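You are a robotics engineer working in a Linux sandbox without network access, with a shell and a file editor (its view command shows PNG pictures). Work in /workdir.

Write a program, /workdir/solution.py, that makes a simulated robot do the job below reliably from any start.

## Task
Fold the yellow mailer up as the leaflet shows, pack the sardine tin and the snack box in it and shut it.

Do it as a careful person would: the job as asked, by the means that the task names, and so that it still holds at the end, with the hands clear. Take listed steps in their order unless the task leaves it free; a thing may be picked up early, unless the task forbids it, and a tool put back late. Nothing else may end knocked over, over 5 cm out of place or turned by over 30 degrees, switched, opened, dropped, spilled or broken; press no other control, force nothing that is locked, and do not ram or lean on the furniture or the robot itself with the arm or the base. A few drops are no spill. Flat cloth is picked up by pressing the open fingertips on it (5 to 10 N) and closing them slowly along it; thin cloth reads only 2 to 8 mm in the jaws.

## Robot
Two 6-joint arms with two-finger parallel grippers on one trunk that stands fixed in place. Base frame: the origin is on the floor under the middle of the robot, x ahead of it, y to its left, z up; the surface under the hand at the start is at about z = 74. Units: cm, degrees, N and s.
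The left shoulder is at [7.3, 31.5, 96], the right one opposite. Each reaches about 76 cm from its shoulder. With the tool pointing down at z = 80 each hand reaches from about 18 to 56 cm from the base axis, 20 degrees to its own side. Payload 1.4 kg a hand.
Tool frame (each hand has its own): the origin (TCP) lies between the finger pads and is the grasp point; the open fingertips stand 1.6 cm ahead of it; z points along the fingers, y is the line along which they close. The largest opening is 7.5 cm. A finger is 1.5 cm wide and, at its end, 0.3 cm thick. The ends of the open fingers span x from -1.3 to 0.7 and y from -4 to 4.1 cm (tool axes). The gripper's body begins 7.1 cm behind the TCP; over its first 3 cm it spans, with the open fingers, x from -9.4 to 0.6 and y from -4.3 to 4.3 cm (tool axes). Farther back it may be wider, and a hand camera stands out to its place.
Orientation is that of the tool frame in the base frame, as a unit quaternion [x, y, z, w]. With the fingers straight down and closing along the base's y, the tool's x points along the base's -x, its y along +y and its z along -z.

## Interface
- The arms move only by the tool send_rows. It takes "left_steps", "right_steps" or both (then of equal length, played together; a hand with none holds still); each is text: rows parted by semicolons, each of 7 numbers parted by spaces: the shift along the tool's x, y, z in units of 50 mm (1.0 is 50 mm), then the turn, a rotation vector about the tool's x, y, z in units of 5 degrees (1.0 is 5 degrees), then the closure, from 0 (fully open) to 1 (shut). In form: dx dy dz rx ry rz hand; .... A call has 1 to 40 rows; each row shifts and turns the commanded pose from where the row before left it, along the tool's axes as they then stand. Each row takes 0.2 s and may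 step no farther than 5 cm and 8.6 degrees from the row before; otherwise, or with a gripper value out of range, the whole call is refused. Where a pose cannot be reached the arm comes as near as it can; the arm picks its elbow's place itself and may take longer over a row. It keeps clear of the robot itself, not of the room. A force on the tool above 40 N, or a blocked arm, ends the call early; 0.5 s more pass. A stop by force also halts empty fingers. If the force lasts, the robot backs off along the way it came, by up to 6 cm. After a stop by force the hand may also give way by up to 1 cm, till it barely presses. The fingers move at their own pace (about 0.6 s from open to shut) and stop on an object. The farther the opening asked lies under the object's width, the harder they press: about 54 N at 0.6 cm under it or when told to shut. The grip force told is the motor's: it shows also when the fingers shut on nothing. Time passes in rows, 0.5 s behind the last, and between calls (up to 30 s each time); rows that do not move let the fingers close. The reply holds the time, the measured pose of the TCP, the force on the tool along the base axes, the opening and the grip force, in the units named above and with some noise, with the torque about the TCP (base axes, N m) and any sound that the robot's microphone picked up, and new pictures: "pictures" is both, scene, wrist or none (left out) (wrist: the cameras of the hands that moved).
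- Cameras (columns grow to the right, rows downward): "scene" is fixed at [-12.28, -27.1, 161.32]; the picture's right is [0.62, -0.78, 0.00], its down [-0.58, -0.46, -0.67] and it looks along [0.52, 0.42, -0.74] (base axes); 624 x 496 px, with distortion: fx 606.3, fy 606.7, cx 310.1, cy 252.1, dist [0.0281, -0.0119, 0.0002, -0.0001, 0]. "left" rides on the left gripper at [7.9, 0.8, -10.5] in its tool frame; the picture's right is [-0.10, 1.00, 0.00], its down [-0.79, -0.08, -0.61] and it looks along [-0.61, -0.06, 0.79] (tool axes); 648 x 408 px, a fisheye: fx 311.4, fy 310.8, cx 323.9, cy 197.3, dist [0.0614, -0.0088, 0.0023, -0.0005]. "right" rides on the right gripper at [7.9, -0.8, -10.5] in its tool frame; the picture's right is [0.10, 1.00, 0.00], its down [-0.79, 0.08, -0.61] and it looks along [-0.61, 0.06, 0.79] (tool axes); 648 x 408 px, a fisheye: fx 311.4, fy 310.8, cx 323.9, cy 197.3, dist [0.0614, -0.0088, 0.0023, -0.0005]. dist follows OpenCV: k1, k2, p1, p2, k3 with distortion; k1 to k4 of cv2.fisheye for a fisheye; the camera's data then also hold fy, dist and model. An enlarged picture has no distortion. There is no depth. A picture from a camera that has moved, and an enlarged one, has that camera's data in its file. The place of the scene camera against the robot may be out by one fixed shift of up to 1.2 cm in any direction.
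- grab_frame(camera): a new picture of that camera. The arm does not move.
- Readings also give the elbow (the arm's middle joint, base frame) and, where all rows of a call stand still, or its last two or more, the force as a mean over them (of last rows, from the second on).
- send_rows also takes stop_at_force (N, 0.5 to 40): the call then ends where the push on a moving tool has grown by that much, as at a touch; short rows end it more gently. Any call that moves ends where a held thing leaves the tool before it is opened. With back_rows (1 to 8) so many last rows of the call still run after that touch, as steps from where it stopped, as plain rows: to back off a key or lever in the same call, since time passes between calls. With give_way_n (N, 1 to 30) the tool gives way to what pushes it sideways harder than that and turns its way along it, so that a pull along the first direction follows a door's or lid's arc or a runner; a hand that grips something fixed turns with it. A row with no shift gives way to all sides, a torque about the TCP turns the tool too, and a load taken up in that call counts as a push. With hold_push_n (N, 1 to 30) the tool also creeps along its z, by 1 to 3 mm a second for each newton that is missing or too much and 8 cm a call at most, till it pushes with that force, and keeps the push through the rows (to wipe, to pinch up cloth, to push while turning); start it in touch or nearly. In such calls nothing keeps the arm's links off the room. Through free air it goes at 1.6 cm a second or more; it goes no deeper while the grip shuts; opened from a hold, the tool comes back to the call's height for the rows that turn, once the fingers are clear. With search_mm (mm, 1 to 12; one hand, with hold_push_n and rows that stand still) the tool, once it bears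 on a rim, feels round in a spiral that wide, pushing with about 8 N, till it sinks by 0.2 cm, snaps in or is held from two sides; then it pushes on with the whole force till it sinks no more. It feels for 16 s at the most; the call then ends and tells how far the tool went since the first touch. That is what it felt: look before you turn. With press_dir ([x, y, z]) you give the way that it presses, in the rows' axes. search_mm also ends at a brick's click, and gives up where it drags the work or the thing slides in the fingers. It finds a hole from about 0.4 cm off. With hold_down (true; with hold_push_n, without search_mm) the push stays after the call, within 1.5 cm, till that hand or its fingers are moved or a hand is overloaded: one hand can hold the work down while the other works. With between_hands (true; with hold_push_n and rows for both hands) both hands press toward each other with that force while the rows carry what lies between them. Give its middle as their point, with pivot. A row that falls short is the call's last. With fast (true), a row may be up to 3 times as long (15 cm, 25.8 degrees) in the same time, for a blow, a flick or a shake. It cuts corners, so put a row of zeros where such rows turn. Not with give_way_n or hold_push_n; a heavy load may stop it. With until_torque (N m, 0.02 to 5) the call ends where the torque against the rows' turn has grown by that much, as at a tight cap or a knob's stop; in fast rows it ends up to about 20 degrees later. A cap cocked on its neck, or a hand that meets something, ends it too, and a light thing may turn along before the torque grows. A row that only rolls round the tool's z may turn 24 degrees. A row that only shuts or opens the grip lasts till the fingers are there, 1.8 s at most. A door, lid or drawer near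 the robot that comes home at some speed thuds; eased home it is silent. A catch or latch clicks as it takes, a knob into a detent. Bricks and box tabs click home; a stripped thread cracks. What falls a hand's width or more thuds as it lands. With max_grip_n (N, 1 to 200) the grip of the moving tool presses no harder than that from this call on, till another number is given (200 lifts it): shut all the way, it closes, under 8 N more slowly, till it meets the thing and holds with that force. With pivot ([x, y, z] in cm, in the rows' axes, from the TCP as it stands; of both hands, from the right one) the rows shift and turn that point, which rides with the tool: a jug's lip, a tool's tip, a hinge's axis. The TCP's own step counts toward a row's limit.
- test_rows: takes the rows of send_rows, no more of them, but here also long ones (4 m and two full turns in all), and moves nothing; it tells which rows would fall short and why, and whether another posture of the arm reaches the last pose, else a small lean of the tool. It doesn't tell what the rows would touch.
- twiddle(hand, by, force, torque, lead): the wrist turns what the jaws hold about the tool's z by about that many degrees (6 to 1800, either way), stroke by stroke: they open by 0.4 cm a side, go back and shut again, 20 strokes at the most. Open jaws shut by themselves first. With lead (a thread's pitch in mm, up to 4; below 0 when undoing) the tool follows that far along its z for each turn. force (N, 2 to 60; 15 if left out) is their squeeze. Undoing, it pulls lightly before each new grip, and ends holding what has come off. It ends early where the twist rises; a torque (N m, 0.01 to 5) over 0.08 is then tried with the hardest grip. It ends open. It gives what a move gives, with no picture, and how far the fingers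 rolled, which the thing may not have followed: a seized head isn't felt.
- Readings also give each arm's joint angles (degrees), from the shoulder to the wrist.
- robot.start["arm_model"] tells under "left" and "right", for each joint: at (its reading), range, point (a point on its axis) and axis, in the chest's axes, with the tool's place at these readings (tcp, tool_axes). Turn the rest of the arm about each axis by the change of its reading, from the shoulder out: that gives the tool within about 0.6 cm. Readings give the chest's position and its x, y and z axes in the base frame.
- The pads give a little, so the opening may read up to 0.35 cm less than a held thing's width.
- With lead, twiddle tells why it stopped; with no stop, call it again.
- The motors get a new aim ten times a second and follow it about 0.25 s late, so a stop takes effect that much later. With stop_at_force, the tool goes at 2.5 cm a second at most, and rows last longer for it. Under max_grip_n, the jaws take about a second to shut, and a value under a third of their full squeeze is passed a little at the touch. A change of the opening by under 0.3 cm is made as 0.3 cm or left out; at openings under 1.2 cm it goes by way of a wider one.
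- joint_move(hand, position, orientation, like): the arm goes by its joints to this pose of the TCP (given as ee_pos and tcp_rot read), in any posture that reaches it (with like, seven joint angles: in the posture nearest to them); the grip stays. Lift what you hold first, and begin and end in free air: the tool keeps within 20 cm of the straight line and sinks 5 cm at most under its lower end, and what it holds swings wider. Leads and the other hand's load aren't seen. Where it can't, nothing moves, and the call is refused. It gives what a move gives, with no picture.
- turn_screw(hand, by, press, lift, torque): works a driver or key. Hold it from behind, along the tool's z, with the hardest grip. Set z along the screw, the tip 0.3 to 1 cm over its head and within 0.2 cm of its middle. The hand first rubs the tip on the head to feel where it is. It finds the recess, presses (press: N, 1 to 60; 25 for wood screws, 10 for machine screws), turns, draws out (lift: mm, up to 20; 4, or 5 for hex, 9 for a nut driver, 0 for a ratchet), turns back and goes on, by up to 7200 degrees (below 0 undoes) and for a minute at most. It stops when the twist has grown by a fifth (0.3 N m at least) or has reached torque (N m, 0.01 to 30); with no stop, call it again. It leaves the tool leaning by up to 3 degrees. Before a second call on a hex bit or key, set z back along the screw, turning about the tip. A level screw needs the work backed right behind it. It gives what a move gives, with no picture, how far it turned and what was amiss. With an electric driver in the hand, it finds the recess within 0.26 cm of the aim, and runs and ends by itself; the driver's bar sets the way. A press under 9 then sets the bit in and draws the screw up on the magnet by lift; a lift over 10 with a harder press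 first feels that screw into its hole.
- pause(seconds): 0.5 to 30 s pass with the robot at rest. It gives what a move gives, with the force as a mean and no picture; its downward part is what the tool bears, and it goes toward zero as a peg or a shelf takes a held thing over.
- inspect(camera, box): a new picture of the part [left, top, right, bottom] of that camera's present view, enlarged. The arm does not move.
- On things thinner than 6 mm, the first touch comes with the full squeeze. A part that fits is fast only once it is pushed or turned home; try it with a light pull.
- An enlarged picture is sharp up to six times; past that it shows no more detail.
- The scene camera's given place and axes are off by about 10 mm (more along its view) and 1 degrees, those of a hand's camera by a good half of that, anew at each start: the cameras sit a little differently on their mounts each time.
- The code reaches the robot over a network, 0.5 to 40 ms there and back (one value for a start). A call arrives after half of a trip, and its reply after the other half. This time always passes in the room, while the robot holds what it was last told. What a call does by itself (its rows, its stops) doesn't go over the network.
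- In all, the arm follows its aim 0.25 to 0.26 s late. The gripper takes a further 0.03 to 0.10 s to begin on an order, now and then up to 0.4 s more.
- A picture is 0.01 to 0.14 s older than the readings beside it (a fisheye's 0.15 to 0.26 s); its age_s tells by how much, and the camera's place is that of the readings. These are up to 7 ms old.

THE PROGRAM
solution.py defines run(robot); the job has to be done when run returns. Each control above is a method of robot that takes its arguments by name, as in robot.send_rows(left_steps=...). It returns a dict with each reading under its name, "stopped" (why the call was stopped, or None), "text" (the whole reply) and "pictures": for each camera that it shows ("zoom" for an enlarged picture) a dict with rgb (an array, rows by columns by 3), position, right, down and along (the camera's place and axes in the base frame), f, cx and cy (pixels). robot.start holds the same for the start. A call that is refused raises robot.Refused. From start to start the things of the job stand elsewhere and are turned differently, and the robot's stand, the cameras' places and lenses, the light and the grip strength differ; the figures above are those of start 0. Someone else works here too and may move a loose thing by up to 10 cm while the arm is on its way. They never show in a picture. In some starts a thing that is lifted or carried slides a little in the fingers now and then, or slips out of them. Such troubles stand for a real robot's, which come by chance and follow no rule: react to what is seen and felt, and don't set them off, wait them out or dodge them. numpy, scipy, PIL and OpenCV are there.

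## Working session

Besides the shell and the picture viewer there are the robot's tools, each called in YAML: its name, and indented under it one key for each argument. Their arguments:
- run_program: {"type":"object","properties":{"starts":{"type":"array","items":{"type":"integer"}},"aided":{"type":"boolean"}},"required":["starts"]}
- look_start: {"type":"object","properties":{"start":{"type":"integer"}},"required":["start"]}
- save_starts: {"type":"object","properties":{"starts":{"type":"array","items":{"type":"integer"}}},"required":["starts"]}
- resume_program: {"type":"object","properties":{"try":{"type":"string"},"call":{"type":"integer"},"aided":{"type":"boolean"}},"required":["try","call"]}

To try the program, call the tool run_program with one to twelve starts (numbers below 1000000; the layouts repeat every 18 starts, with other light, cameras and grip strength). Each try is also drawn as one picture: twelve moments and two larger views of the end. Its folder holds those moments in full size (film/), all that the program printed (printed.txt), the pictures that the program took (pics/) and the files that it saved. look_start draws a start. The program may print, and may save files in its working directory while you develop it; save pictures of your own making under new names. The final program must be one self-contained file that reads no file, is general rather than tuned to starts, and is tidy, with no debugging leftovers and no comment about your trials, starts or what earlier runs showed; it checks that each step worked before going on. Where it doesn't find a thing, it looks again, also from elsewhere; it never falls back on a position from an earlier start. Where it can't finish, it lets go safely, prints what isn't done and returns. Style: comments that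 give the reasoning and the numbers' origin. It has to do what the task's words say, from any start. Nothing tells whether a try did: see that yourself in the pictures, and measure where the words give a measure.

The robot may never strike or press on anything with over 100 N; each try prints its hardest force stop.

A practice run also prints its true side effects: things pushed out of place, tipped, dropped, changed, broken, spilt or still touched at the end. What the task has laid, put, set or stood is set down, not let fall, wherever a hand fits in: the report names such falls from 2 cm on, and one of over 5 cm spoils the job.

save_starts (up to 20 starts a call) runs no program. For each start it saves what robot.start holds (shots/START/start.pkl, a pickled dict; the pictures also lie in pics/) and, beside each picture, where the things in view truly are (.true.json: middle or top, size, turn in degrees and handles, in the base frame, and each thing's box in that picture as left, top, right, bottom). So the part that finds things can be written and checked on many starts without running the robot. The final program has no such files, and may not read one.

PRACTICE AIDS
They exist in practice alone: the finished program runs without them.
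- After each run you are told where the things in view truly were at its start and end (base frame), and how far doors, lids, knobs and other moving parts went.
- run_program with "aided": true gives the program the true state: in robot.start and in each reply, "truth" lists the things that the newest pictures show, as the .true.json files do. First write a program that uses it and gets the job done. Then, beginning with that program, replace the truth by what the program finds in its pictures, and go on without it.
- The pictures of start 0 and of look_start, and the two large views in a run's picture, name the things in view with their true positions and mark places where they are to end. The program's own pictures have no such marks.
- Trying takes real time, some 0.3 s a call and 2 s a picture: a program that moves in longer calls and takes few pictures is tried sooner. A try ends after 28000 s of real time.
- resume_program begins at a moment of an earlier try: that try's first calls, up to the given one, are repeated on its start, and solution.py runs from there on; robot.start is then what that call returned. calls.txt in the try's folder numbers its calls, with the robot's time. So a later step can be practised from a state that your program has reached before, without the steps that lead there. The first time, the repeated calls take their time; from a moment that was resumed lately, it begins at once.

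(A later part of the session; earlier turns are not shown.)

run_program:
  starts: [153,154,155,156,157,158,159,160,161,162,163,164]

```text
start 153: the program ran to its end; ended at 939 s after 667 calls; force stops 0; side effects: none; picture: runs/118_start153/film.png
truly, at the start (base frame, cm): yellow mailer middle [36.1, 10.3, 74.1], turned -102.0 degrees; sardine tin middle [41.4, 32.3, 75.3], turned -33.0 degrees; yellow mailer inside top [36.5, 10.2, 74.3], turned -102.0 degrees; snack box middle [48.3, -22.7, 75.0], turned -152.0 degrees; drying sachet pack middle [49.2, -46.0, 79.2], turned -83.0 degrees; yellow mailer left front ear middle [29.8, 24.7, 74.2], turned to -0.0 degrees (shut 90.0, open 0.0); yellow mailer left outer wall middle [38.9, 23.5, 74.2], turned to 0.0 degrees (shut 90.0, open 0.0); yellow mailer left wall top middle [39.6, 26.9, 74.1], turned to -0.0 degrees (shut 90.0, open 0.0); yellow mailer left inner wall middle [40.3, 30.3, 74.1], turned to 0.0 degrees (shut 90.0, open 0.0); yellow mailer front wall middle [27.0, 12.2, 74.1], turned to 0.0 degrees (shut 90.0, open 0.0); yellow mailer left back ear middle [47.7, 20.9, 74.1], turned to 0.0 degrees (shut 90.0, open 0.0); bag clip pack middle [57.2, -43.5, 79.2], turned -86.0 degrees; yellow mailer back wall middle [45.2, 8.4, 74.1], turned to 0.0 degrees (shut 90.0, open 0.0); crossbar middle [45.2, -65.0, 75.2], turned -90.0 degrees; yellow mailer right front ear middle [24.5, -0.3, 74.1], turned to -0.0 degrees (shut 90.0, open 0.0); yellow mailer left lid wing middle [56.6, 17.8, 74.1], turned to 0.0 degrees (shut 90.0, open 0.0)
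truly, at the end (base frame, cm): drying sachet pack middle [49.2, -46.0, 79.2], turned -83.0 degrees; saltine stack middle [45.2, 53.2, 78.3], turned -83.0 degrees; yellow mailer right wall top middle [40.6, -11.3, 80.5], turned to 89.5 degrees (shut 90.0, open 0.0); bag clip pack middle [57.2, -43.5, 79.2], turned -86.0 degrees; tomato paste can middle [45.2, 62.0, 78.3], turned -83.0 degrees; salsa jar middle [54.0, 53.2, 78.0], turned -97.0 degrees; yellow mailer right outer wall middle [40.6, -11.6, 77.3], turned to 89.6 degrees (shut 90.0, open 0.0); yellow mailer right inner wall middle [40.6, -10.9, 77.4], turned to 89.8 degrees (shut 90.0, open 0.0); yellow mailer left wall top middle [42.5, 8.7, 80.5], turned to 90.4 degrees (shut 90.0, open 0.0); yellow mailer left outer wall middle [42.5, 9.0, 77.3], turned to 89.6 degrees (shut 90.0, open 0.0); crossbar middle [45.2, -65.0, 75.2], turned -90.0 degrees; saltine stack middle [54.0, 62.0, 78.3], turned -97.0 degrees; yellow mailer left lid wing middle [42.4, 7.7, 77.9], turned to 94.2 degrees (shut 90.0, open 0.0); jar label pack middle [65.2, -46.0, 79.2], turned -96.0 degrees; tomato paste can middle [62.8, 53.2, 78.3], turned -97.0 degrees; yellow mailer lid middle [41.6, -1.3, 80.2], turned to 91.3 degrees (shut 90.0, open 0.0)
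truly, parts that move: yellow mailer left front ear turns from 90 (shut) to 0 (open) degrees: -0 at the start, -0 to 160.8 on the way, 89.5 at the end; yellow mailer left outer wall turns from 90 (shut) to 0 (open) degrees: 0 at the start, 0 to 90.4 on the way, 89.6 at the end; yellow mailer left wall top turns from 90 (shut) to 0 (open) degrees: -0 at the start, -0 to 99.1 on the way, 90.4 at the end; yellow mailer left inner wall turns from 90 (shut) to 0 (open) degrees: 0 at the start, 0 to 106.5 on the way, 89 at the end; yellow mailer front wall turns from 90 (shut) to 0 (open) degrees: 0 at the start, 0 to 115.2 on the way, 89.4 at the end; yellow mailer left back ear turns from 90 (shut) to 0 (open) degrees: 0 at the start, -1.2 to 155.7 on the way, 89.6 at the end; yellow mailer back wall turns from 90 (shut) to 0 (open) degrees: 0 at the start, 0 to 141.9 on the way, 90.9 at the end; yellow mailer right front ear turns from 90 (shut) to 0 (open) degrees: -0 at the start, -0 to 157.4 on the way, 89.5 at the end
The mailer is packed and shut.

start 154: the program ran to its end; ended at 945 s after 665 calls; force stops 0; side effects: none; picture: runs/118_start154/film.png
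truly, at the start (base frame, cm): yellow mailer middle [29.8, 1.9, 74.2], turned -60.0 degrees; sardine tin middle [46.8, 24.5, 75.2], turned 48.0 degrees; yellow mailer inside top [30.2, 2.1, 74.3], turned -60.0 degrees; snack box middle [55.6, -14.3, 75.0], turned -112.0 degrees; yellow mailer left back ear middle [31.5, 17.6, 74.2], turned to 0.0 degrees (shut 90.0, open 0.0); yellow mailer left lid wing middle [40.2, 21.1, 74.1], turned to -0.0 degrees (shut 90.0, open 0.0); drying sachet pack middle [49.2, -51.0, 79.2], turned -83.0 degrees; yellow mailer back wall middle [37.9, 6.5, 74.2], turned to 0.0 degrees (shut 90.0, open 0.0); yellow mailer left outer wall middle [23.1, 13.7, 74.2], turned to 0.0 degrees (shut 90.0, open 0.0); yellow mailer left wall top middle [21.4, 16.7, 74.2], turned to -0.0 degrees (shut 90.0, open 0.0); yellow mailer lid middle [45.9, 11.1, 74.1], turned to -0.0 degrees (shut 90.0, open 0.0); yellow mailer left inner wall middle [19.7, 19.7, 74.2], turned to -0.0 degrees (shut 90.0, open 0.0); yellow mailer tuck flap middle [53.5, 15.4, 74.1], turned to 0.0 degrees (shut 90.0, open 0.0); bag clip pack middle [57.2, -48.5, 79.2], turned -86.0 degrees; yellow mailer left front ear middle [15.5, 8.5, 74.1], turned to 0.0 degrees (shut 90.0, open 0.0); crossbar middle [45.2, -70.0, 75.2], turned -90.0 degrees
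truly, at the end (base frame, cm): saltine stack middle [45.2, 48.2, 78.3], turned -83.0 degrees; drying sachet pack middle [49.2, -51.0, 79.2], turned -83.0 degrees; tomato paste can middle [45.2, 57.0, 78.3], turned -83.0 degrees; yellow mailer right wall top middle [38.6, -11.2, 80.5], turned to 90.2 degrees (shut 90.0, open 0.0); salsa jar middle [54.0, 48.2, 78.0], turned -97.0 degrees; yellow mailer right outer wall middle [38.6, -11.5, 77.3], turned to 89.6 degrees (shut 90.0, open 0.0); yellow mailer right inner wall middle [38.7, -10.8, 77.3], turned to 89.2 degrees (shut 90.0, open 0.0); bag clip pack middle [57.2, -48.5, 79.2], turned -86.0 degrees; yellow mailer left wall top middle [40.3, 8.8, 80.5], turned to 89.6 degrees (shut 90.0, open 0.0); saltine stack middle [54.0, 57.0, 78.3], turned -97.0 degrees; yellow mailer left outer wall middle [40.3, 9.1, 77.3], turned to 89.6 degrees (shut 90.0, open 0.0); yellow mailer left lid wing middle [40.3, 7.8, 77.9], turned to 94.0 degrees (shut 90.0, open 0.0); tomato paste can middle [62.8, 48.2, 78.3], turned -97.0 degrees; yellow mailer lid middle [39.5, -1.2, 80.2], turned to 91.1 degrees (shut 90.0, open 0.0); yellow mailer front wall middle [33.3, -0.7, 77.3], turned to 89.3 degrees (shut 90.0, open 0.0); yellow mailer tuck flap middle [33.6, -0.7, 77.2], turned to 88.5 degrees (shut 90.0, open 0.0)
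truly, parts that move: yellow mailer left back ear turns from 90 (shut) to 0 (open) degrees: 0 at the start, -1.3 to 150.8 on the way, 89.6 at the end; yellow mailer left lid wing turns from 90 (shut) to 0 (open) degrees: -0 at the start, -0 to 160.7 on the way, 94 at the end; yellow mailer back wall turns from 90 (shut) to 0 (open) degrees: 0 at the start, 0 to 141.6 on the way, 91.1 at the end; yellow mailer left outer wall turns from 90 (shut) to 0 (open) degrees: 0 at the start, 0 to 90.4 on the way, 89.6 at the end; yellow mailer left wall top turns from 90 (shut) to 0 (open) degrees: -0 at the start, -0 to 98.4 on the way, 89.6 at the end; yellow mailer lid turns from 90 (shut) to 0 (open) degrees: -0 at the start, -3.9 to 91.1 on the way, 91.1 at the end; yellow mailer left inner wall turns from 90 (shut) to 0 (open) degrees: -0 at the start, -0 to 106.4 on the way, 89.8 at the end; yellow mailer tuck flap turns from 90 (shut) to 0 (open) degrees: 0 at the start, -0.7 to 126.1 on the way, 88.5 at the end
Trying to lay the sardine tin aside: stopped in row 4 (left hand): the held thing left the tool; the commanded pose is now the measured one.
The mailer is packed and shut.

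start 155: the program ran to its end; ended at 967 s after 673 calls; force stops 0; side effects: none; picture: runs/118_start155/film.png
truly, at the start (base frame, cm): yellow mailer middle [45.5, 16.3, 74.2], turned -136.0 degrees; sardine tin middle [49.7, 37.9, 75.0], turned -22.0 degrees; yellow mailer inside top [45.8, 16.0, 74.3], turned -136.0 degrees; snack box middle [25.4, -26.3, 75.0], turned 37.0 degrees; yellow mailer right inner wall middle [30.9, 2.0, 74.2], turned to -0.0 degrees (shut 90.0, open 0.0); yellow mailer right wall top middle [33.4, 4.4, 74.2], turned to -0.0 degrees (shut 90.0, open 0.0); yellow mailer right outer wall middle [35.9, 6.8, 74.2], turned to 0.0 degrees (shut 90.0, open 0.0); yellow mailer right back ear middle [42.8, 0.8, 74.2], turned to -0.0 degrees (shut 90.0, open 0.0); yellow mailer right front ear middle [30.0, 13.9, 74.2], turned to -0.0 degrees (shut 90.0, open 0.0); yellow mailer right lid wing middle [50.2, -5.1, 74.2], turned to -0.0 degrees (shut 90.0, open 0.0); saltine stack middle [45.2, 53.2, 78.3], turned -83.0 degrees; tomato paste can middle [45.2, 62.0, 78.3], turned -83.0 degrees; yellow mailer back wall middle [52.0, 9.6, 74.2], turned to 0.0 degrees (shut 90.0, open 0.0); yellow mailer front wall middle [39.0, 22.9, 74.2], turned to -0.0 degrees (shut 90.0, open 0.0); yellow mailer lid middle [58.4, 3.1, 74.2], turned to -0.0 degrees (shut 90.0, open 0.0); salsa jar middle [54.0, 53.2, 78.0], turned -97.0 degrees
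truly, at the end (base frame, cm): drying sachet pack middle [49.2, -46.0, 79.2], turned -83.0 degrees; saltine stack middle [45.2, 53.2, 78.3], turned -83.0 degrees; yellow mailer right wall top middle [39.3, -12.0, 80.5], turned to 90.0 degrees (shut 90.0, open 0.0); yellow mailer right outer wall middle [39.3, -12.4, 77.3], turned to 89.6 degrees (shut 90.0, open 0.0); bag clip pack middle [57.2, -43.5, 79.2], turned -86.0 degrees; yellow mailer right inner wall middle [39.3, -11.6, 77.4], turned to 89.4 degrees (shut 90.0, open 0.0); tomato paste can middle [45.2, 62.0, 78.3], turned -83.0 degrees; salsa jar middle [54.0, 53.2, 78.0], turned -97.0 degrees; yellow mailer left wall top middle [41.1, 7.9, 80.5], turned to 90.0 degrees (shut 90.0, open 0.0); yellow mailer left outer wall middle [41.1, 8.3, 77.3], turned to 89.6 degrees (shut 90.0, open 0.0); crossbar middle [45.2, -65.0, 75.2], turned -90.0 degrees; yellow mailer left lid wing middle [41.0, 7.0, 77.9], turned to 93.6 degrees (shut 90.0, open 0.0); saltine stack middle [54.0, 62.0, 78.3], turned -97.0 degrees; jar label pack middle [65.2, -46.0, 79.2], turned -96.0 degrees; yellow mailer lid middle [40.2, -2.0, 80.2], turned to 91.2 degrees (shut 90.0, open 0.0); tomato paste can middle [62.8, 53.2, 78.3], turned -97.0 degrees
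truly, parts that move: yellow mailer right inner wall turns from 90 (shut) to 0 (open) degrees: -0 at the start, -0.1 to 111.7 on the way, 89.4 at the end; yellow mailer right wall top turns from 90 (shut) to 0 (open) degrees: -0 at the start, -0 to 90.3 on the way, 90 at the end; yellow mailer right outer wall turns from 90 (shut) to 0 (open) degrees: 0 at the start, 0 to 90.4 on the way, 89.6 at the end; yellow mailer right back ear turns from 90 (shut) to 0 (open) degrees: -0 at the start, -12.9 to 155.1 on the way, 89.5 at the end; yellow mailer right front ear turns from 90 (shut) to 0 (open) degrees: -0 at the start, -0 to 158.3 on the way, 89.5 at the end; yellow mailer right lid wing turns from 90 (shut) to 0 (open) degrees: -0 at the start, -0 to 162.6 on the way, 95.7 at the end; yellow mailer back wall turns from 90 (shut) to 0 (open) degrees: 0 at the start, -0.2 to 142.1 on the way, 91.1 at the end; yellow mailer front wall turns from 90 (shut) to 0 (open) degrees: -0 at the start, -0 to 112.2 on the way, 89.3 at the end
The mailer is packed and shut.

start 156: the program ran to its end; ended at 981 s after 687 calls; force stops 0; side effects: none; picture: runs/118_start156/film.png
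truly, at the start (base frame, cm): yellow mailer middle [33.7, -1.3, 74.1], turned -67.0 degrees; sardine tin middle [43.9, 23.3, 75.2], turned 142.0 degrees; yellow mailer inside top [34.1, -1.2, 74.3], turned -67.0 degrees; snack box middle [55.3, -25.0, 75.0], turned 114.0 degrees; yellow mailer left outer wall middle [28.4, 11.1, 74.1], turned to -0.0 degrees (shut 90.0, open 0.0); yellow mailer left back ear middle [37.1, 14.0, 74.1], turned to 0.0 degrees (shut 90.0, open 0.0); yellow mailer left wall top middle [27.0, 14.3, 74.1], turned to -0.0 degrees (shut 90.0, open 0.0); yellow mailer left inner wall middle [25.6, 17.4, 74.1], turned to -0.0 degrees (shut 90.0, open 0.0); yellow mailer left front ear middle [20.2, 6.7, 74.1], turned to -0.0 degrees (shut 90.0, open 0.0); yellow mailer back wall middle [42.3, 2.4, 74.1], turned to -0.0 degrees (shut 90.0, open 0.0); yellow mailer left lid wing middle [46.2, 16.6, 74.1], turned to -0.0 degrees (shut 90.0, open 0.0); yellow mailer front wall middle [25.2, -5.0, 74.1], turned to 0.0 degrees (shut 90.0, open 0.0); yellow mailer lid middle [50.7, 6.0, 74.1], turned to -0.0 degrees (shut 90.0, open 0.0); yellow mailer right back ear middle [47.2, -9.4, 74.1], turned to 0.0 degrees (shut 90.0, open 0.0); yellow mailer right outer wall middle [39.1, -13.7, 74.1], turned to 0.0 degrees (shut 90.0, open 0.0); drying sachet pack middle [49.2, -56.0, 79.2], turned -83.0 degrees
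truly, at the end (base frame, cm): saltine stack middle [45.2, 43.2, 78.3], turned -83.0 degrees; tomato paste can middle [45.2, 52.0, 78.3], turned -83.0 degrees; salsa jar middle [54.0, 43.2, 78.0], turned -97.0 degrees; saltine stack middle [54.0, 52.0, 78.3], turned -97.0 degrees; yellow mailer right wall top middle [40.6, -13.8, 80.5], turned to 90.2 degrees (shut 90.0, open 0.0); drying sachet pack middle [49.2, -56.0, 79.2], turned -83.0 degrees; yellow mailer right outer wall middle [40.5, -14.2, 77.3], turned to 89.6 degrees (shut 90.0, open 0.0); yellow mailer right inner wall middle [40.6, -13.5, 77.3], turned to 89.2 degrees (shut 90.0, open 0.0); tomato paste can middle [62.8, 43.2, 78.3], turned -97.0 degrees; yellow mailer left wall top middle [43.3, 6.0, 80.5], turned to 89.7 degrees (shut 90.0, open 0.0); bag clip pack middle [57.2, -53.5, 79.2], turned -86.0 degrees; yellow mailer left outer wall middle [43.3, 6.3, 77.3], turned to 89.6 degrees (shut 90.0, open 0.0); yellow mailer left lid wing middle [43.2, 5.1, 77.9], turned to 91.9 degrees (shut 90.0, open 0.0); salsa jar middle [62.8, 52.0, 78.0], turned -83.0 degrees; yellow mailer lid middle [42.0, -3.9, 80.2], turned to 91.1 degrees (shut 90.0, open 0.0); yellow mailer front wall middle [35.8, -3.1, 77.3], turned to 89.3 degrees (shut 90.0, open 0.0)
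truly, parts that move: yellow mailer left outer wall turns from 90 (shut) to 0 (open) degrees: -0 at the start, -0 to 90.4 on the way, 89.6 at the end; yellow mailer left back ear turns from 90 (shut) to 0 (open) degrees: 0 at the start, -1.3 to 159.6 on the way, 89.6 at the end; yellow mailer left wall top turns from 90 (shut) to 0 (open) degrees: -0 at the start, -0 to 98.5 on the way, 89.7 at the end; yellow mailer left inner wall turns from 90 (shut) to 0 (open) degrees: -0 at the start, -0 to 106.1 on the way, 89.6 at the end; yellow mailer left front ear turns from 90 (shut) to 0 (open) degrees: -0 at the start, -0 to 156.6 on the way, 89.5 at the end; yellow mailer back wall turns from 90 (shut) to 0 (open) degrees: -0 at the start, -0 to 142.4 on the way, 91.1 at the end; yellow mailer left lid wing turns from 90 (shut) to 0 (open) degrees: -0 at the start, -0.3 to 157.6 on the way, 91.9 at the end; yellow mailer front wall turns from 90 (shut) to 0 (open) degrees: 0 at the start, 0 to 113.7 on the way, 89.3 at the end
Trying to find the things: the views of the blank don't agree.
The mailer is packed and shut.

start 157: the program ran to its end; ended at 969 s after 668 calls; force stops 0; side effects: none; picture: runs/118_start157/film.png
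truly, at the start (base frame, cm): yellow mailer middle [43.0, 4.7, 74.1], turned -115.0 degrees; sardine tin middle [59.8, 37.2, 75.0], turned -148.0 degrees; yellow mailer inside top [43.4, 4.5, 74.3], turned -115.0 degrees; snack box middle [44.7, -26.7, 75.0], turned 133.0 degrees; yellow mailer right wall top middle [35.9, -10.8, 74.1], turned to 0.0 degrees (shut 90.0, open 0.0); yellow mailer right inner wall middle [34.5, -13.9, 74.1], turned to 0.0 degrees (shut 90.0, open 0.0); yellow mailer right outer wall middle [37.4, -7.6, 74.1], turned to 0.0 degrees (shut 90.0, open 0.0); yellow mailer right front ear middle [29.4, -3.1, 74.1], turned to -0.0 degrees (shut 90.0, open 0.0); yellow mailer right back ear middle [46.0, -10.7, 74.1], turned to 0.0 degrees (shut 90.0, open 0.0); yellow mailer front wall middle [34.6, 8.5, 74.1], turned to 0.0 degrees (shut 90.0, open 0.0); yellow mailer back wall middle [51.5, 0.8, 74.1], turned to -0.0 degrees (shut 90.0, open 0.0); yellow mailer right lid wing middle [55.1, -13.6, 74.1], turned to 0.0 degrees (shut 90.0, open 0.0); tomato paste can middle [60.2, 57.0, 78.3], turned -83.0 degrees; saltine stack middle [60.2, 48.2, 78.3], turned -83.0 degrees; yellow mailer lid middle [59.8, -3.0, 74.1], turned to -0.0 degrees (shut 90.0, open 0.0); yellow mailer left front ear middle [40.0, 20.1, 74.1], turned to -0.0 degrees (shut 90.0, open 0.0)
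truly, at the end (base frame, cm): yellow mailer right wall top middle [39.8, -10.5, 80.4], turned to 90.5 degrees (shut 90.0, open 0.0); yellow mailer right outer wall middle [39.8, -10.9, 77.3], turned to 89.6 degrees (shut 90.0, open 0.0); yellow mailer right inner wall middle [39.8, -10.1, 77.3], turned to 88.8 degrees (shut 90.0, open 0.0); yellow mailer left wall top middle [41.0, 9.5, 80.5], turned to 90.2 degrees (shut 90.0, open 0.0); yellow mailer left outer wall middle [41.0, 9.8, 77.3], turned to 89.6 degrees (shut 90.0, open 0.0); yellow mailer left inner wall middle [41.0, 9.1, 77.3], turned to 89.2 degrees (shut 90.0, open 0.0); saltine stack middle [60.2, 48.2, 78.3], turned -83.0 degrees; yellow mailer left lid wing middle [41.0, 8.5, 77.9], turned to 92.7 degrees (shut 90.0, open 0.0); drying sachet pack middle [64.2, -51.0, 79.2], turned -83.0 degrees; tomato paste can middle [60.2, 57.0, 78.3], turned -83.0 degrees; yellow mailer lid middle [40.4, -0.5, 80.2], turned to 91.2 degrees (shut 90.0, open 0.0); yellow mailer front wall middle [34.2, -0.1, 77.3], turned to 89.4 degrees (shut 90.0, open 0.0); yellow mailer tuck flap middle [34.5, -0.2, 77.2], turned to 88.4 degrees (shut 90.0, open 0.0); yellow mailer back wall middle [46.5, -0.9, 77.3], turned to 91.0 degrees (shut 90.0, open 0.0); salsa jar middle [69.0, 48.2, 78.0], turned -97.0 degrees
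truly, parts that move: yellow mailer right wall top turns from 90 (shut) to 0 (open) degrees: 0 at the start, 0 to 90.7 on the way, 90.5 at the end; yellow mailer right inner wall turns from 90 (shut) to 0 (open) degrees: 0 at the start, 0 to 110.2 on the way, 88.8 at the end; yellow mailer right outer wall turns from 90 (shut) to 0 (open) degrees: 0 at the start, 0 to 90.4 on the way, 89.6 at the end; yellow mailer right front ear turns from 90 (shut) to 0 (open) degrees: -0 at the start, -0 to 158 on the way, 89.5 at the end; yellow mailer right back ear turns from 90 (shut) to 0 (open) degrees: 0 at the start, -12.5 to 153.7 on the way, 89.6 at the end; yellow mailer front wall turns from 90 (shut) to 0 (open) degrees: 0 at the start, 0 to 112.1 on the way, 89.4 at the end; yellow mailer back wall turns from 90 (shut) to 0 (open) degrees: -0 at the start, -0.2 to 141.9 on the way, 91 at the end; yellow mailer right lid wing turns from 90 (shut) to 0 (open) degrees: 0 at the start, 0 to 158.7 on the way, 92.6 at the end
The mailer is packed and shut.

start 158: the program ran to its end; ended at 969 s after 678 calls; force stops 0; side effects: none; picture: runs/118_start158/film.png
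truly, at the start (base frame, cm): yellow mailer middle [42.3, -24.5, 74.1], turned -81.0 degrees; sardine tin middle [32.7, 20.1, 75.0], turned -96.0 degrees; yellow mailer inside top [42.7, -24.5, 74.3], turned -81.0 degrees; snack box middle [64.4, -41.6, 75.0], turned -166.0 degrees; yellow mailer front wall middle [33.2, -26.0, 74.1], turned to 0.0 degrees (shut 90.0, open 0.0); yellow mailer right front ear middle [35.2, -38.5, 74.1], turned to -0.0 degrees (shut 90.0, open 0.0); yellow mailer left inner wall middle [39.1, -4.4, 74.1], turned to 0.0 degrees (shut 90.0, open 0.0); yellow mailer left wall top middle [39.7, -7.7, 74.1], turned to 0.0 degrees (shut 90.0, open 0.0); yellow mailer left front ear middle [31.3, -13.4, 74.1], turned to -0.0 degrees (shut 90.0, open 0.0); yellow mailer right outer wall middle [44.4, -37.9, 74.1], turned to 0.0 degrees (shut 90.0, open 0.0); yellow mailer left outer wall middle [40.2, -11.2, 74.1], turned to 0.0 degrees (shut 90.0, open 0.0); yellow mailer right wall top middle [44.9, -41.3, 74.1], turned to 0.0 degrees (shut 90.0, open 0.0); yellow mailer right inner wall middle [45.5, -44.7, 74.1], turned to 0.0 degrees (shut 90.0, open 0.0); yellow mailer back wall middle [51.5, -23.1, 74.1], turned to -0.0 degrees (shut 90.0, open 0.0); yellow mailer right back ear middle [53.3, -35.7, 74.1], turned to 0.0 degrees (shut 90.0, open 0.0); yellow mailer left back ear middle [49.4, -10.5, 74.1], turned to 0.0 degrees (shut 90.0, open 0.0)
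truly, at the end (base frame, cm): tomato paste can middle [50.2, 42.0, 78.3], turned -83.0 degrees; saltine stack middle [50.2, 33.2, 78.3], turned -83.0 degrees; yellow mailer right wall top middle [40.1, -12.1, 80.5], turned to 90.0 degrees (shut 90.0, open 0.0); yellow mailer right outer wall middle [40.1, -12.4, 77.3], turned to 89.6 degrees (shut 90.0, open 0.0); yellow mailer right inner wall middle [40.1, -11.7, 77.3], turned to 89.3 degrees (shut 90.0, open 0.0); saltine stack middle [59.0, 42.0, 78.3], turned -97.0 degrees; salsa jar middle [59.0, 33.2, 78.0], turned -97.0 degrees; yellow mailer left wall top middle [42.0, 7.9, 80.5], turned to 90.0 degrees (shut 90.0, open 0.0); yellow mailer left outer wall middle [42.0, 8.2, 77.3], turned to 89.6 degrees (shut 90.0, open 0.0); yellow mailer left lid wing middle [41.9, 7.1, 77.9], turned to 89.7 degrees (shut 90.0, open 0.0); storage caddy middle [56.2, 59.5, 77.0], turned -90.0 degrees; yellow mailer lid middle [41.1, -2.1, 80.2], turned to 91.1 degrees (shut 90.0, open 0.0); yellow mailer front wall middle [34.9, -1.5, 77.3], turned to 89.3 degrees (shut 90.0, open 0.0); yellow mailer tuck flap middle [35.2, -1.5, 77.2], turned to 88.5 degrees (shut 90.0, open 0.0); drying sachet pack middle [54.2, -66.0, 79.2], turned -83.0 degrees; tomato paste can middle [67.8, 33.2, 78.3], turned -97.0 degrees
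truly, parts that move: yellow mailer front wall turns from 90 (shut) to 0 (open) degrees: 0 at the start, 0 to 115 on the way, 89.3 at the end; yellow mailer right front ear turns from 90 (shut) to 0 (open) degrees: -0 at the start, -0 to 155.2 on the way, 89.5 at the end; yellow mailer left inner wall turns from 90 (shut) to 0 (open) degrees: 0 at the start, 0 to 108.1 on the way, 89.3 at the end; yellow mailer left wall top turns from 90 (shut) to 0 (open) degrees: 0 at the start, -0.1 to 99.4 on the way, 90 at the end; yellow mailer left front ear turns from 90 (shut) to 0 (open) degrees: -0 at the start, -0 to 155 on the way, 89.5 at the end; yellow mailer right outer wall turns from 90 (shut) to 0 (open) degrees: 0 at the start, 0 to 90.4 on the way, 89.6 at the end; yellow mailer left outer wall turns from 90 (shut) to 0 (open) degrees: 0 at the start, 0 to 90.4 on the way, 89.6 at the end; yellow mailer right wall top turns from 90 (shut) to 0 (open) degrees: 0 at the start, 0 to 90.4 on the way, 90 at the end
The mailer is packed and shut.

start 159: the program ran to its end; ended at 1065 s after 718 calls; force stops 0; side effects: none; picture: runs/118_start159/film.png
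truly, at the start (base frame, cm): yellow mailer middle [41.2, 0.2, 74.1], turned -81.0 degrees; sardine tin middle [54.1, 31.4, 75.0], turned -29.0 degrees; yellow mailer inside top [41.6, 0.2, 74.3], turned -81.0 degrees; snack box middle [59.5, -28.4, 75.0], turned 142.0 degrees; saltine stack middle [50.2, 48.2, 78.3], turned -83.0 degrees; tomato paste can middle [50.2, 57.0, 78.3], turned -83.0 degrees; drying sachet pack middle [54.2, -51.0, 79.2], turned -83.0 degrees; yellow mailer left inner wall middle [38.1, 20.3, 74.1], turned to 0.0 degrees (shut 90.0, open 0.0); salsa jar middle [59.0, 48.2, 78.0], turned -97.0 degrees; yellow mailer left wall top middle [38.6, 17.0, 74.1], turned to 0.0 degrees (shut 90.0, open 0.0); saltine stack middle [59.0, 57.0, 78.3], turned -97.0 degrees; yellow mailer right inner wall middle [44.4, -20.0, 74.1], turned to 0.0 degrees (shut 90.0, open 0.0); yellow mailer right front ear middle [34.1, -13.8, 74.1], turned to -0.0 degrees (shut 90.0, open 0.0); crossbar middle [50.2, -70.0, 75.2], turned -90.0 degrees; yellow mailer right wall top middle [43.9, -16.6, 74.1], turned to 0.0 degrees (shut 90.0, open 0.0); bag clip pack middle [62.2, -48.5, 79.2], turned -86.0 degrees
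truly, at the end (base frame, cm): saltine stack middle [50.2, 48.2, 78.3], turned -83.0 degrees; yellow mailer right wall top middle [40.2, -11.2, 80.4], turned to 90.5 degrees (shut 90.0, open 0.0); tomato paste can middle [50.2, 57.0, 78.3], turned -83.0 degrees; drying sachet pack middle [54.2, -51.0, 79.2], turned -83.0 degrees; yellow mailer right outer wall middle [40.1, -11.6, 77.3], turned to 89.6 degrees (shut 90.0, open 0.0); yellow mailer right inner wall middle [40.2, -10.9, 77.3], turned to 88.8 degrees (shut 90.0, open 0.0); salsa jar middle [59.0, 48.2, 78.0], turned -97.0 degrees; yellow mailer left wall top middle [42.5, 8.7, 80.5], turned to 90.4 degrees (shut 90.0, open 0.0); yellow mailer left outer wall middle [42.6, 9.0, 77.3], turned to 89.6 degrees (shut 90.0, open 0.0); yellow mailer left inner wall middle [42.5, 8.3, 77.3], turned to 88.9 degrees (shut 90.0, open 0.0); yellow mailer left lid wing middle [42.5, 7.6, 77.9], turned to 95.4 degrees (shut 90.0, open 0.0); bag clip pack middle [62.2, -48.5, 79.2], turned -86.0 degrees; saltine stack middle [59.0, 57.0, 78.3], turned -97.0 degrees; yellow mailer lid middle [41.4, -1.3, 80.2], turned to 91.3 degrees (shut 90.0, open 0.0); yellow mailer front wall middle [35.2, -0.6, 77.3], turned to 89.5 degrees (shut 90.0, open 0.0); yellow mailer tuck flap middle [35.5, -0.6, 77.2], turned to 88.3 degrees (shut 90.0, open 0.0)
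truly, parts that move: yellow mailer left inner wall turns from 90 (shut) to 0 (open) degrees: 0 at the start, 0 to 108.4 on the way, 88.9 at the end; yellow mailer left wall top turns from 90 (shut) to 0 (open) degrees: 0 at the start, 0 to 99.5 on the way, 90.4 at the end; yellow mailer right inner wall turns from 90 (shut) to 0 (open) degrees: 0 at the start, 0 to 111.1 on the way, 88.8 at the end; yellow mailer right front ear turns from 90 (shut) to 0 (open) degrees: -0 at the start, -0 to 155.9 on the way, 89.5 at the end; yellow mailer right wall top turns from 90 (shut) to 0 (open) degrees: 0 at the start, 0 to 90.8 on the way, 90.5 at the end; yellow mailer right outer wall turns from 90 (shut) to 0 (open) degrees: 0 at the start, 0 to 90.4 on the way, 89.6 at the end; yellow mailer left outer wall turns from 90 (shut) to 0 (open) degrees: 0 at the start, 0 to 90.4 on the way, 89.6 at the end; yellow mailer left front ear turns from 90 (shut) to 0 (open) degrees: -0 at the start, -0 to 157.4 on the way, 89.5 at the end
Trying to raise the back wall: the mailer is not where it should be.
The mailer is packed and shut.

start 160: the program ran to its end; ended at 951 s after 669 calls; force stops 0; side effects: none; picture: runs/118_start160/film.png
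truly, at the start (base frame, cm): yellow mailer middle [31.9, 8.3, 74.1], turned -116.0 degrees; sardine tin middle [52.9, 29.9, 75.0], turned -66.0 degrees; yellow mailer inside top [32.3, 8.1, 74.3], turned -116.0 degrees; snack box middle [56.2, -22.5, 75.0], turned 56.0 degrees; yellow mailer left wall top middle [39.3, 23.5, 74.1], turned to 0.0 degrees (shut 90.0, open 0.0); yellow mailer left outer wall middle [37.8, 20.4, 74.1], turned to 0.0 degrees (shut 90.0, open 0.0); yellow mailer left inner wall middle [40.8, 26.6, 74.1], turned to 0.0 degrees (shut 90.0, open 0.0); drying sachet pack middle [49.2, -51.0, 79.2], turned -83.0 degrees; yellow mailer left front ear middle [29.2, 23.7, 74.1], turned to -0.0 degrees (shut 90.0, open 0.0); yellow mailer left back ear middle [45.7, 15.7, 74.1], turned to 0.0 degrees (shut 90.0, open 0.0); bag clip pack middle [57.2, -48.5, 79.2], turned -86.0 degrees; yellow mailer front wall middle [23.6, 12.3, 74.1], turned to 0.0 degrees (shut 90.0, open 0.0); yellow mailer back wall middle [40.3, 4.2, 74.1], turned to -0.0 degrees (shut 90.0, open 0.0); yellow mailer left lid wing middle [53.6, 10.5, 74.1], turned to 0.0 degrees (shut 90.0, open 0.0); crossbar middle [45.2, -70.0, 75.2], turned -90.0 degrees; saltine stack middle [45.2, 48.2, 78.3], turned -83.0 degrees
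truly, at the end (base frame, cm): saltine stack middle [45.2, 48.2, 78.3], turned -83.0 degrees; drying sachet pack middle [49.2, -51.0, 79.2], turned -83.0 degrees; tomato paste can middle [45.2, 57.0, 78.3], turned -83.0 degrees; salsa jar middle [54.0, 48.2, 78.0], turned -97.0 degrees; yellow mailer right wall top middle [39.5, -11.6, 80.5], turned to 89.3 degrees (shut 90.0, open 0.0); yellow mailer right outer wall middle [39.5, -11.9, 77.3], turned to 89.6 degrees (shut 90.0, open 0.0); yellow mailer right inner wall middle [39.6, -11.2, 77.4], turned to 90.0 degrees (shut 90.0, open 0.0); bag clip pack middle [57.2, -48.5, 79.2], turned -86.0 degrees; saltine stack middle [54.0, 57.0, 78.3], turned -97.0 degrees; yellow mailer left wall top middle [41.5, 8.4, 80.4], turned to 90.4 degrees (shut 90.0, open 0.0); yellow mailer left outer wall middle [41.5, 8.7, 77.3], turned to 89.6 degrees (shut 90.0, open 0.0); yellow mailer left inner wall middle [41.4, 8.0, 77.3], turned to 88.9 degrees (shut 90.0, open 0.0); yellow mailer left lid wing middle [41.4, 7.3, 77.9], turned to 95.3 degrees (shut 90.0, open 0.0); tomato paste can middle [62.8, 48.2, 78.3], turned -97.0 degrees; yellow mailer lid middle [40.5, -1.6, 80.2], turned to 91.1 degrees (shut 90.0, open 0.0); crossbar middle [45.2, -70.0, 75.2], turned -90.0 degrees
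truly, parts that move: yellow mailer left wall top turns from 90 (shut) to 0 (open) degrees: 0 at the start, 0 to 98.8 on the way, 90.4 at the end; yellow mailer left outer wall turns from 90 (shut) to 0 (open) degrees: 0 at the start, 0 to 90.4 on the way, 89.6 at the end; yellow mailer left inner wall turns from 90 (shut) to 0 (open) degrees: 0 at the start, 0 to 107.3 on the way, 88.9 at the end; yellow mailer left front ear turns from 90 (shut) to 0 (open) degrees: -0 at the start, -0 to 162.9 on the way, 89.5 at the end; yellow mailer left back ear turns from 90 (shut) to 0 (open) degrees: 0 at the start, -1.3 to 153.3 on the way, 89.6 at the end; yellow mailer front wall turns from 90 (shut) to 0 (open) degrees: 0 at the start, 0 to 112 on the way, 89.2 at the end; yellow mailer back wall turns from 90 (shut) to 0 (open) degrees: -0 at the start, -0 to 141.3 on the way, 91.1 at the end; yellow mailer left lid wing turns from 90 (shut) to 0 (open) degrees: 0 at the start, 0 to 162.3 on the way, 95.3 at the end
The mailer is packed and shut.

start 161: the program ran to its end; ended at 1003 s after 694 calls; force stops 0; side effects: none; picture: runs/118_start161/film.png
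truly, at the start (base frame, cm): yellow mailer middle [42.3, -5.6, 74.1], turned -123.0 degrees; sardine tin middle [36.1, 34.5, 75.0], turned 97.0 degrees; yellow mailer inside top [42.6, -5.8, 74.3], turned -123.0 degrees; snack box middle [49.1, -30.4, 75.2], turned -89.0 degrees; yellow mailer left front ear middle [41.4, 10.1, 74.1], turned to -0.0 degrees (shut 90.0, open 0.0); yellow mailer front wall middle [34.5, -0.6, 74.1], turned to 0.0 degrees (shut 90.0, open 0.0); yellow mailer left outer wall middle [49.6, 5.8, 74.1], turned to 0.0 degrees (shut 90.0, open 0.0); yellow mailer left wall top middle [51.4, 8.7, 74.1], turned to 0.0 degrees (shut 90.0, open 0.0); yellow mailer left inner wall middle [53.3, 11.6, 74.1], turned to 0.0 degrees (shut 90.0, open 0.0); yellow mailer right front ear middle [27.7, -11.4, 74.1], turned to -0.0 degrees (shut 90.0, open 0.0); yellow mailer left back ear middle [56.9, 0.2, 74.1], turned to 0.0 degrees (shut 90.0, open 0.0); yellow mailer right outer wall middle [35.0, -17.0, 74.1], turned to -0.0 degrees (shut 90.0, open 0.0); drying sachet pack middle [54.2, -51.0, 79.2], turned -83.0 degrees; yellow mailer back wall middle [50.1, -10.6, 74.1], turned to 0.0 degrees (shut 90.0, open 0.0); yellow mailer right inner wall middle [31.3, -22.8, 74.1], turned to 0.0 degrees (shut 90.0, open 0.0); yellow mailer right wall top middle [33.1, -19.9, 74.1], turned to 0.0 degrees (shut 90.0, open 0.0)
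truly, at the end (base frame, cm): saltine stack middle [50.2, 48.2, 78.3], turned -83.0 degrees; yellow mailer right wall top middle [38.7, -12.4, 80.5], turned to 89.5 degrees (shut 90.0, open 0.0); yellow mailer right outer wall middle [38.7, -12.7, 77.3], turned to 89.6 degrees (shut 90.0, open 0.0); tomato paste can middle [50.2, 57.0, 78.3], turned -83.0 degrees; yellow mailer right inner wall middle [38.8, -12.0, 77.4], turned to 89.8 degrees (shut 90.0, open 0.0); drying sachet pack middle [54.2, -51.0, 79.2], turned -83.0 degrees; yellow mailer left wall top middle [41.2, 7.5, 80.5], turned to 90.1 degrees (shut 90.0, open 0.0); salsa jar middle [59.0, 48.2, 78.0], turned -97.0 degrees; yellow mailer left outer wall middle [41.2, 7.8, 77.3], turned to 89.6 degrees (shut 90.0, open 0.0); yellow mailer left inner wall middle [41.1, 7.1, 77.3], turned to 89.3 degrees (shut 90.0, open 0.0); yellow mailer left lid wing middle [41.1, 6.5, 77.9], turned to 93.8 degrees (shut 90.0, open 0.0); saltine stack middle [59.0, 57.0, 78.3], turned -97.0 degrees; bag clip pack middle [62.2, -48.5, 79.2], turned -86.0 degrees; yellow mailer lid middle [40.0, -2.5, 80.2], turned to 91.1 degrees (shut 90.0, open 0.0); yellow mailer front wall middle [33.8, -1.7, 77.3], turned to 89.3 degrees (shut 90.0, open 0.0); yellow mailer tuck flap middle [34.1, -1.7, 77.2], turned to 88.5 degrees (shut 90.0, open 0.0)
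truly, parts that move: yellow mailer left front ear turns from 90 (shut) to 0 (open) degrees: -0 at the start, -0 to 156.2 on the way, 89.5 at the end; yellow mailer front wall turns from 90 (shut) to 0 (open) degrees: 0 at the start, 0 to 113.8 on the way, 89.3 at the end; yellow mailer left outer wall turns from 90 (shut) to 0 (open) degrees: 0 at the start, 0 to 90.4 on the way, 89.6 at the end; yellow mailer left wall top turns from 90 (shut) to 0 (open) degrees: 0 at the start, 0 to 99.3 on the way, 90.1 at the end; yellow mailer left inner wall turns from 90 (shut) to 0 (open) degrees: 0 at the start, 0 to 107.6 on the way, 89.3 at the end; yellow mailer right front ear turns from 90 (shut) to 0 (open) degrees: -0 at the start, -0 to 159.4 on the way, 89.5 at the end; yellow mailer left back ear turns from 90 (shut) to 0 (open) degrees: 0 at the start, -1.1 to 154.5 on the way, 89.6 at the end; yellow mailer right outer wall turns from 90 (shut) to 0 (open) degrees: -0 at the start, -0 to 90.5 on the way, 89.6 at the end
The mailer is packed and shut.

start 162: the program ran to its end; ended at 960 s after 664 calls; force stops 0; side effects: none; picture: runs/118_start162/film.png
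truly, at the start (base frame, cm): yellow mailer middle [29.2, 12.8, 74.2], turned -117.0 degrees; sardine tin middle [46.6, 32.8, 75.2], turned -108.0 degrees; yellow mailer inside top [29.6, 12.6, 74.3], turned -117.0 degrees; snack box middle [46.0, -20.1, 75.0], turned -10.0 degrees; drying sachet pack middle [49.2, -46.0, 79.2], turned -83.0 degrees; bag clip pack middle [57.2, -43.5, 79.2], turned -86.0 degrees; tomato paste can middle [45.2, 62.0, 78.3], turned -83.0 degrees; saltine stack middle [45.2, 53.2, 78.3], turned -83.0 degrees; crossbar middle [45.2, -65.0, 75.2], turned -90.0 degrees; jar label pack middle [65.2, -46.0, 79.2], turned -96.0 degrees; saltine stack middle [54.0, 62.0, 78.3], turned -97.0 degrees; salsa jar middle [54.0, 53.2, 78.0], turned -97.0 degrees; stand foot middle [60.2, -65.0, 76.1], turned -90.0 degrees; yellow mailer left inner wall middle [38.4, 31.0, 74.2], turned to -0.0 degrees (shut 90.0, open 0.0); yellow mailer left front ear middle [26.7, 28.3, 74.2], turned to -0.0 degrees (shut 90.0, open 0.0); storage caddy middle [51.2, 79.5, 77.0], turned -90.0 degrees
truly, at the end (base frame, cm): drying sachet pack middle [49.2, -46.0, 79.2], turned -83.0 degrees; saltine stack middle [45.2, 53.2, 78.3], turned -83.0 degrees; yellow mailer right wall top middle [40.2, -11.8, 80.5], turned to 90.2 degrees (shut 90.0, open 0.0); bag clip pack middle [57.2, -43.5, 79.2], turned -86.0 degrees; yellow mailer right outer wall middle [40.2, -12.2, 77.3], turned to 89.6 degrees (shut 90.0, open 0.0); salsa jar middle [54.0, 53.2, 78.0], turned -97.0 degrees; tomato paste can middle [45.2, 62.0, 78.3], turned -83.0 degrees; yellow mailer right inner wall middle [40.3, -11.5, 77.3], turned to 89.1 degrees (shut 90.0, open 0.0); yellow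 mailer right lid wing middle [40.4, -10.9, 77.9], turned to 92.8 degrees (shut 90.0, open 0.0); yellow mailer left wall top middle [42.3, 8.1, 80.5], turned to 90.2 degrees (shut 90.0, open 0.0); yellow mailer left outer wall middle [42.4, 8.4, 77.3], turned to 89.6 degrees (shut 90.0, open 0.0); crossbar middle [45.2, -65.0, 75.2], turned -90.0 degrees; yellow mailer left inner wall middle [42.3, 7.7, 77.3], turned to 89.2 degrees (shut 90.0, open 0.0); yellow mailer left lid wing middle [42.3, 7.2, 77.9], turned to 92.2 degrees (shut 90.0, open 0.0); saltine stack middle [54.0, 62.0, 78.3], turned -97.0 degrees; tomato paste can middle [62.8, 53.2, 78.3], turned -97.0 degrees
truly, parts that move: yellow mailer left inner wall turns from 90 (shut) to 0 (open) degrees: -0 at the start, -0 to 106.5 on the way, 89.2 at the end; yellow mailer left front ear turns from 90 (shut) to 0 (open) degrees: -0 at the start, -0 to 163.3 on the way, 89.5 at the end; yellow mailer left wall top turns from 90 (shut) to 0 (open) degrees: -0 at the start, -0 to 98.5 on the way, 90.2 at the end; yellow mailer right lid wing turns from 90 (shut) to 0 (open) degrees: 0 at the start, 0 to 159.4 on the way, 92.8 at the end; yellow mailer left outer wall turns from 90 (shut) to 0 (open) degrees: 0 at the start, 0 to 90.4 on the way, 89.6 at the end; yellow mailer left back ear turns from 90 (shut) to 0 (open) degrees: 0 at the start, -1.1 to 154.5 on the way, 89.6 at the end; yellow mailer front wall turns from 90 (shut) to 0 (open) degrees: -0 at the start, -0 to 113.2 on the way, 89.3 at the end; yellow mailer back wall turns from 90 (shut) to 0 (open) degrees: 0 at the start, 0 to 141.8 on the way, 91.1 at the end
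The mailer is packed and shut.

start 163: the program ran to its end; ended at 945 s after 665 calls; force stops 0; side effects: none; picture: runs/118_start163/film.png
truly, at the start (base frame, cm): yellow mailer middle [32.8, -5.6, 74.1], turned -96.0 degrees; sardine tin middle [54.8, 18.3, 75.0], turned -156.0 degrees; yellow mailer inside top [33.2, -5.7, 74.3], turned -96.0 degrees; snack box middle [62.7, -32.1, 75.0], turned -28.0 degrees; saltine stack middle [45.2, 43.2, 78.3], turned -83.0 degrees; tomato paste can middle [45.2, 52.0, 78.3], turned -83.0 degrees; salsa jar middle [54.0, 43.2, 78.0], turned -97.0 degrees; saltine stack middle [54.0, 52.0, 78.3], turned -97.0 degrees; drying sachet pack middle [49.2, -56.0, 79.2], turned -83.0 degrees; yellow mailer right inner wall middle [30.5, -25.9, 74.1], turned to 0.0 degrees (shut 90.0, open 0.0); yellow mailer left inner wall middle [35.1, 14.7, 74.1], turned to 0.0 degrees (shut 90.0, open 0.0); yellow mailer right wall top middle [30.9, -22.5, 74.1], turned to 0.0 degrees (shut 90.0, open 0.0); tomato paste can middle [62.8, 43.2, 78.3], turned -97.0 degrees; yellow mailer left wall top middle [34.7, 11.3, 74.1], turned to 0.0 degrees (shut 90.0, open 0.0); salsa jar middle [62.8, 52.0, 78.0], turned -83.0 degrees; yellow mailer right outer wall middle [31.3, -19.0, 74.1], turned to 0.0 degrees (shut 90.0, open 0.0)
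truly, at the end (base frame, cm): saltine stack middle [45.2, 43.2, 78.3], turned -83.0 degrees; tomato paste can middle [45.2, 52.0, 78.3], turned -83.0 degrees; salsa jar middle [54.0, 43.2, 78.0], turned -97.0 degrees; yellow mailer right wall top middle [39.0, -11.9, 80.5], turned to 90.1 degrees (shut 90.0, open 0.0); drying sachet pack middle [49.2, -56.0, 79.2], turned -83.0 degrees; yellow mailer right outer wall middle [39.0, -12.2, 77.3], turned to 89.6 degrees (shut 90.0, open 0.0); saltine stack middle [54.0, 52.0, 78.3], turned -97.0 degrees; yellow mailer right inner wall middle [39.1, -11.5, 77.3], turned to 89.2 degrees (shut 90.0, open 0.0); yellow mailer left wall top middle [41.0, 8.1, 80.5], turned to 89.5 degrees (shut 90.0, open 0.0); bag clip pack middle [57.2, -53.5, 79.2], turned -86.0 degrees; yellow mailer left outer wall middle [41.0, 8.4, 77.3], turned to 89.6 degrees (shut 90.0, open 0.0); yellow mailer left inner wall middle [40.9, 7.7, 77.4], turned to 89.9 degrees (shut 90.0, open 0.0); yellow mailer left lid wing middle [40.9, 7.2, 77.9], turned to 90.5 degrees (shut 90.0, open 0.0); tomato paste can middle [62.8, 43.2, 78.3], turned -97.0 degrees; salsa jar middle [62.8, 52.0, 78.0], turned -83.0 degrees; yellow mailer lid middle [40.0, -1.9, 80.2], turned to 91.1 degrees (shut 90.0, open 0.0)
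truly, parts that move: yellow mailer right inner wall turns from 90 (shut) to 0 (open) degrees: 0 at the start, 0 to 111.7 on the way, 89.2 at the end; yellow mailer left inner wall turns from 90 (shut) to 0 (open) degrees: 0 at the start, 0 to 108.7 on the way, 89.9 at the end; yellow mailer right wall top turns from 90 (shut) to 0 (open) degrees: 0 at the start, 0 to 90.4 on the way, 90.1 at the end; yellow mailer left wall top turns from 90 (shut) to 0 (open) degrees: 0 at the start, 0 to 99.3 on the way, 89.5 at the end; yellow mailer right outer wall turns from 90 (shut) to 0 (open) degrees: 0 at the start, 0 to 90.4 on the way, 89.6 at the end; yellow mailer right back ear turns from 90 (shut) to 0 (open) degrees: 0 at the start, -12.7 to 158.9 on the way, 89.6 at the end; yellow mailer right front ear turns from 90 (shut) to 0 (open) degrees: -0 at the start, -0 to 156.4 on the way, 89.5 at the end; yellow mailer right lid wing turns from 90 (shut) to 0 (open) degrees: 0 at the start, 0 to 159.7 on the way, 92.8 at the end
The mailer is packed and shut.

start 164: the program ran to its end; ended at 939 s after 658 calls; force stops 0; side effects: none; picture: runs/118_start164/film.png
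truly, at the start (base frame, cm): yellow mailer middle [28.4, -6.4, 74.1], turned -75.0 degrees; sardine tin middle [53.8, 22.5, 75.0], turned 56.0 degrees; yellow mailer inside top [28.8, -6.3, 74.3], turned -75.0 degrees; snack box middle [46.4, -26.1, 75.0], turned 81.0 degrees; tomato paste can middle [45.2, 52.0, 78.3], turned -83.0 degrees; saltine stack middle [45.2, 43.2, 78.3], turned -83.0 degrees; yellow mailer right outer wall middle [31.8, -19.5, 74.1], turned to 0.0 degrees (shut 90.0, open 0.0); yellow mailer right back ear middle [40.5, -16.5, 74.1], turned to 0.0 degrees (shut 90.0, open 0.0); yellow mailer right wall top middle [32.7, -22.9, 74.1], turned to 0.0 degrees (shut 90.0, open 0.0); yellow mailer right inner wall middle [33.5, -26.2, 74.1], turned to 0.0 degrees (shut 90.0, open 0.0); yellow mailer back wall middle [37.4, -4.1, 74.1], turned to -0.0 degrees (shut 90.0, open 0.0); yellow mailer right front ear middle [22.7, -21.1, 74.1], turned to -0.0 degrees (shut 90.0, open 0.0); yellow mailer right lid wing middle [49.2, -12.9, 74.1], turned to 0.0 degrees (shut 90.0, open 0.0); saltine stack middle [54.0, 52.0, 78.3], turned -97.0 degrees; salsa jar middle [54.0, 43.2, 78.0], turned -97.0 degrees; yellow mailer front wall middle [19.4, -8.8, 74.1], turned to 0.0 degrees (shut 90.0, open 0.0)
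truly, at the end (base frame, cm): saltine stack middle [45.2, 43.2, 78.3], turned -83.0 degrees; tomato paste can middle [45.2, 52.0, 78.3], turned -83.0 degrees; salsa jar middle [54.0, 43.2, 78.0], turned -97.0 degrees; yellow mailer right wall top middle [39.3, -12.0, 80.5], turned to 90.1 degrees (shut 90.0, open 0.0); drying sachet pack middle [49.2, -56.0, 79.2], turned -83.0 degrees; saltine stack middle [54.0, 52.0, 78.3], turned -97.0 degrees; yellow mailer right outer wall middle [39.3, -12.3, 77.3], turned to 89.6 degrees (shut 90.0, open 0.0); yellow mailer right inner wall middle [39.4, -11.6, 77.3], turned to 89.3 degrees (shut 90.0, open 0.0); yellow mailer left wall top middle [41.1, 8.0, 80.5], turned to 89.8 degrees (shut 90.0, open 0.0); bag clip pack middle [57.2, -53.5, 79.2], turned -86.0 degrees; yellow mailer left outer wall middle [41.1, 8.3, 77.3], turned to 89.6 degrees (shut 90.0, open 0.0); yellow mailer left inner wall middle [41.1, 7.6, 77.4], turned to 89.6 degrees (shut 90.0, open 0.0); yellow mailer left lid wing middle [41.1, 7.1, 77.9], turned to 91.7 degrees (shut 90.0, open 0.0); tomato paste can middle [62.8, 43.2, 78.3], turned -97.0 degrees; salsa jar middle [62.8, 52.0, 78.0], turned -83.0 degrees; yellow mailer lid middle [40.3, -2.0, 80.2], turned to 91.2 degrees (shut 90.0, open 0.0)
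truly, parts that move: yellow mailer right outer wall turns from 90 (shut) to 0 (open) degrees: 0 at the start, 0 to 90.4 on the way, 89.6 at the end; yellow mailer right back ear turns from 90 (shut) to 0 (open) degrees: 0 at the start, -11.5 to 152.2 on the way, 89.6 at the end; yellow mailer right wall top turns from 90 (shut) to 0 (open) degrees: 0 at the start, 0 to 90.3 on the way, 90.1 at the end; yellow mailer right inner wall turns from 90 (shut) to 0 (open) degrees: 0 at the start, -0.1 to 111.5 on the way, 89.3 at the end; yellow mailer back wall turns from 90 (shut) to 0 (open) degrees: -0 at the start, -0.2 to 141.5 on the way, 91 at the end; yellow mailer right front ear turns from 90 (shut) to 0 (open) degrees: -0 at the start, -0 to 157.8 on the way, 89.5 at the end; yellow mailer right lid wing turns from 90 (shut) to 0 (open) degrees: 0 at the start, 0 to 162.1 on the way, 94.5 at the end; yellow mailer front wall turns from 90 (shut) to 0 (open) degrees: 0 at the start, 0 to 111.9 on the way, 89.3 at the end
The mailer is packed and shut.
```

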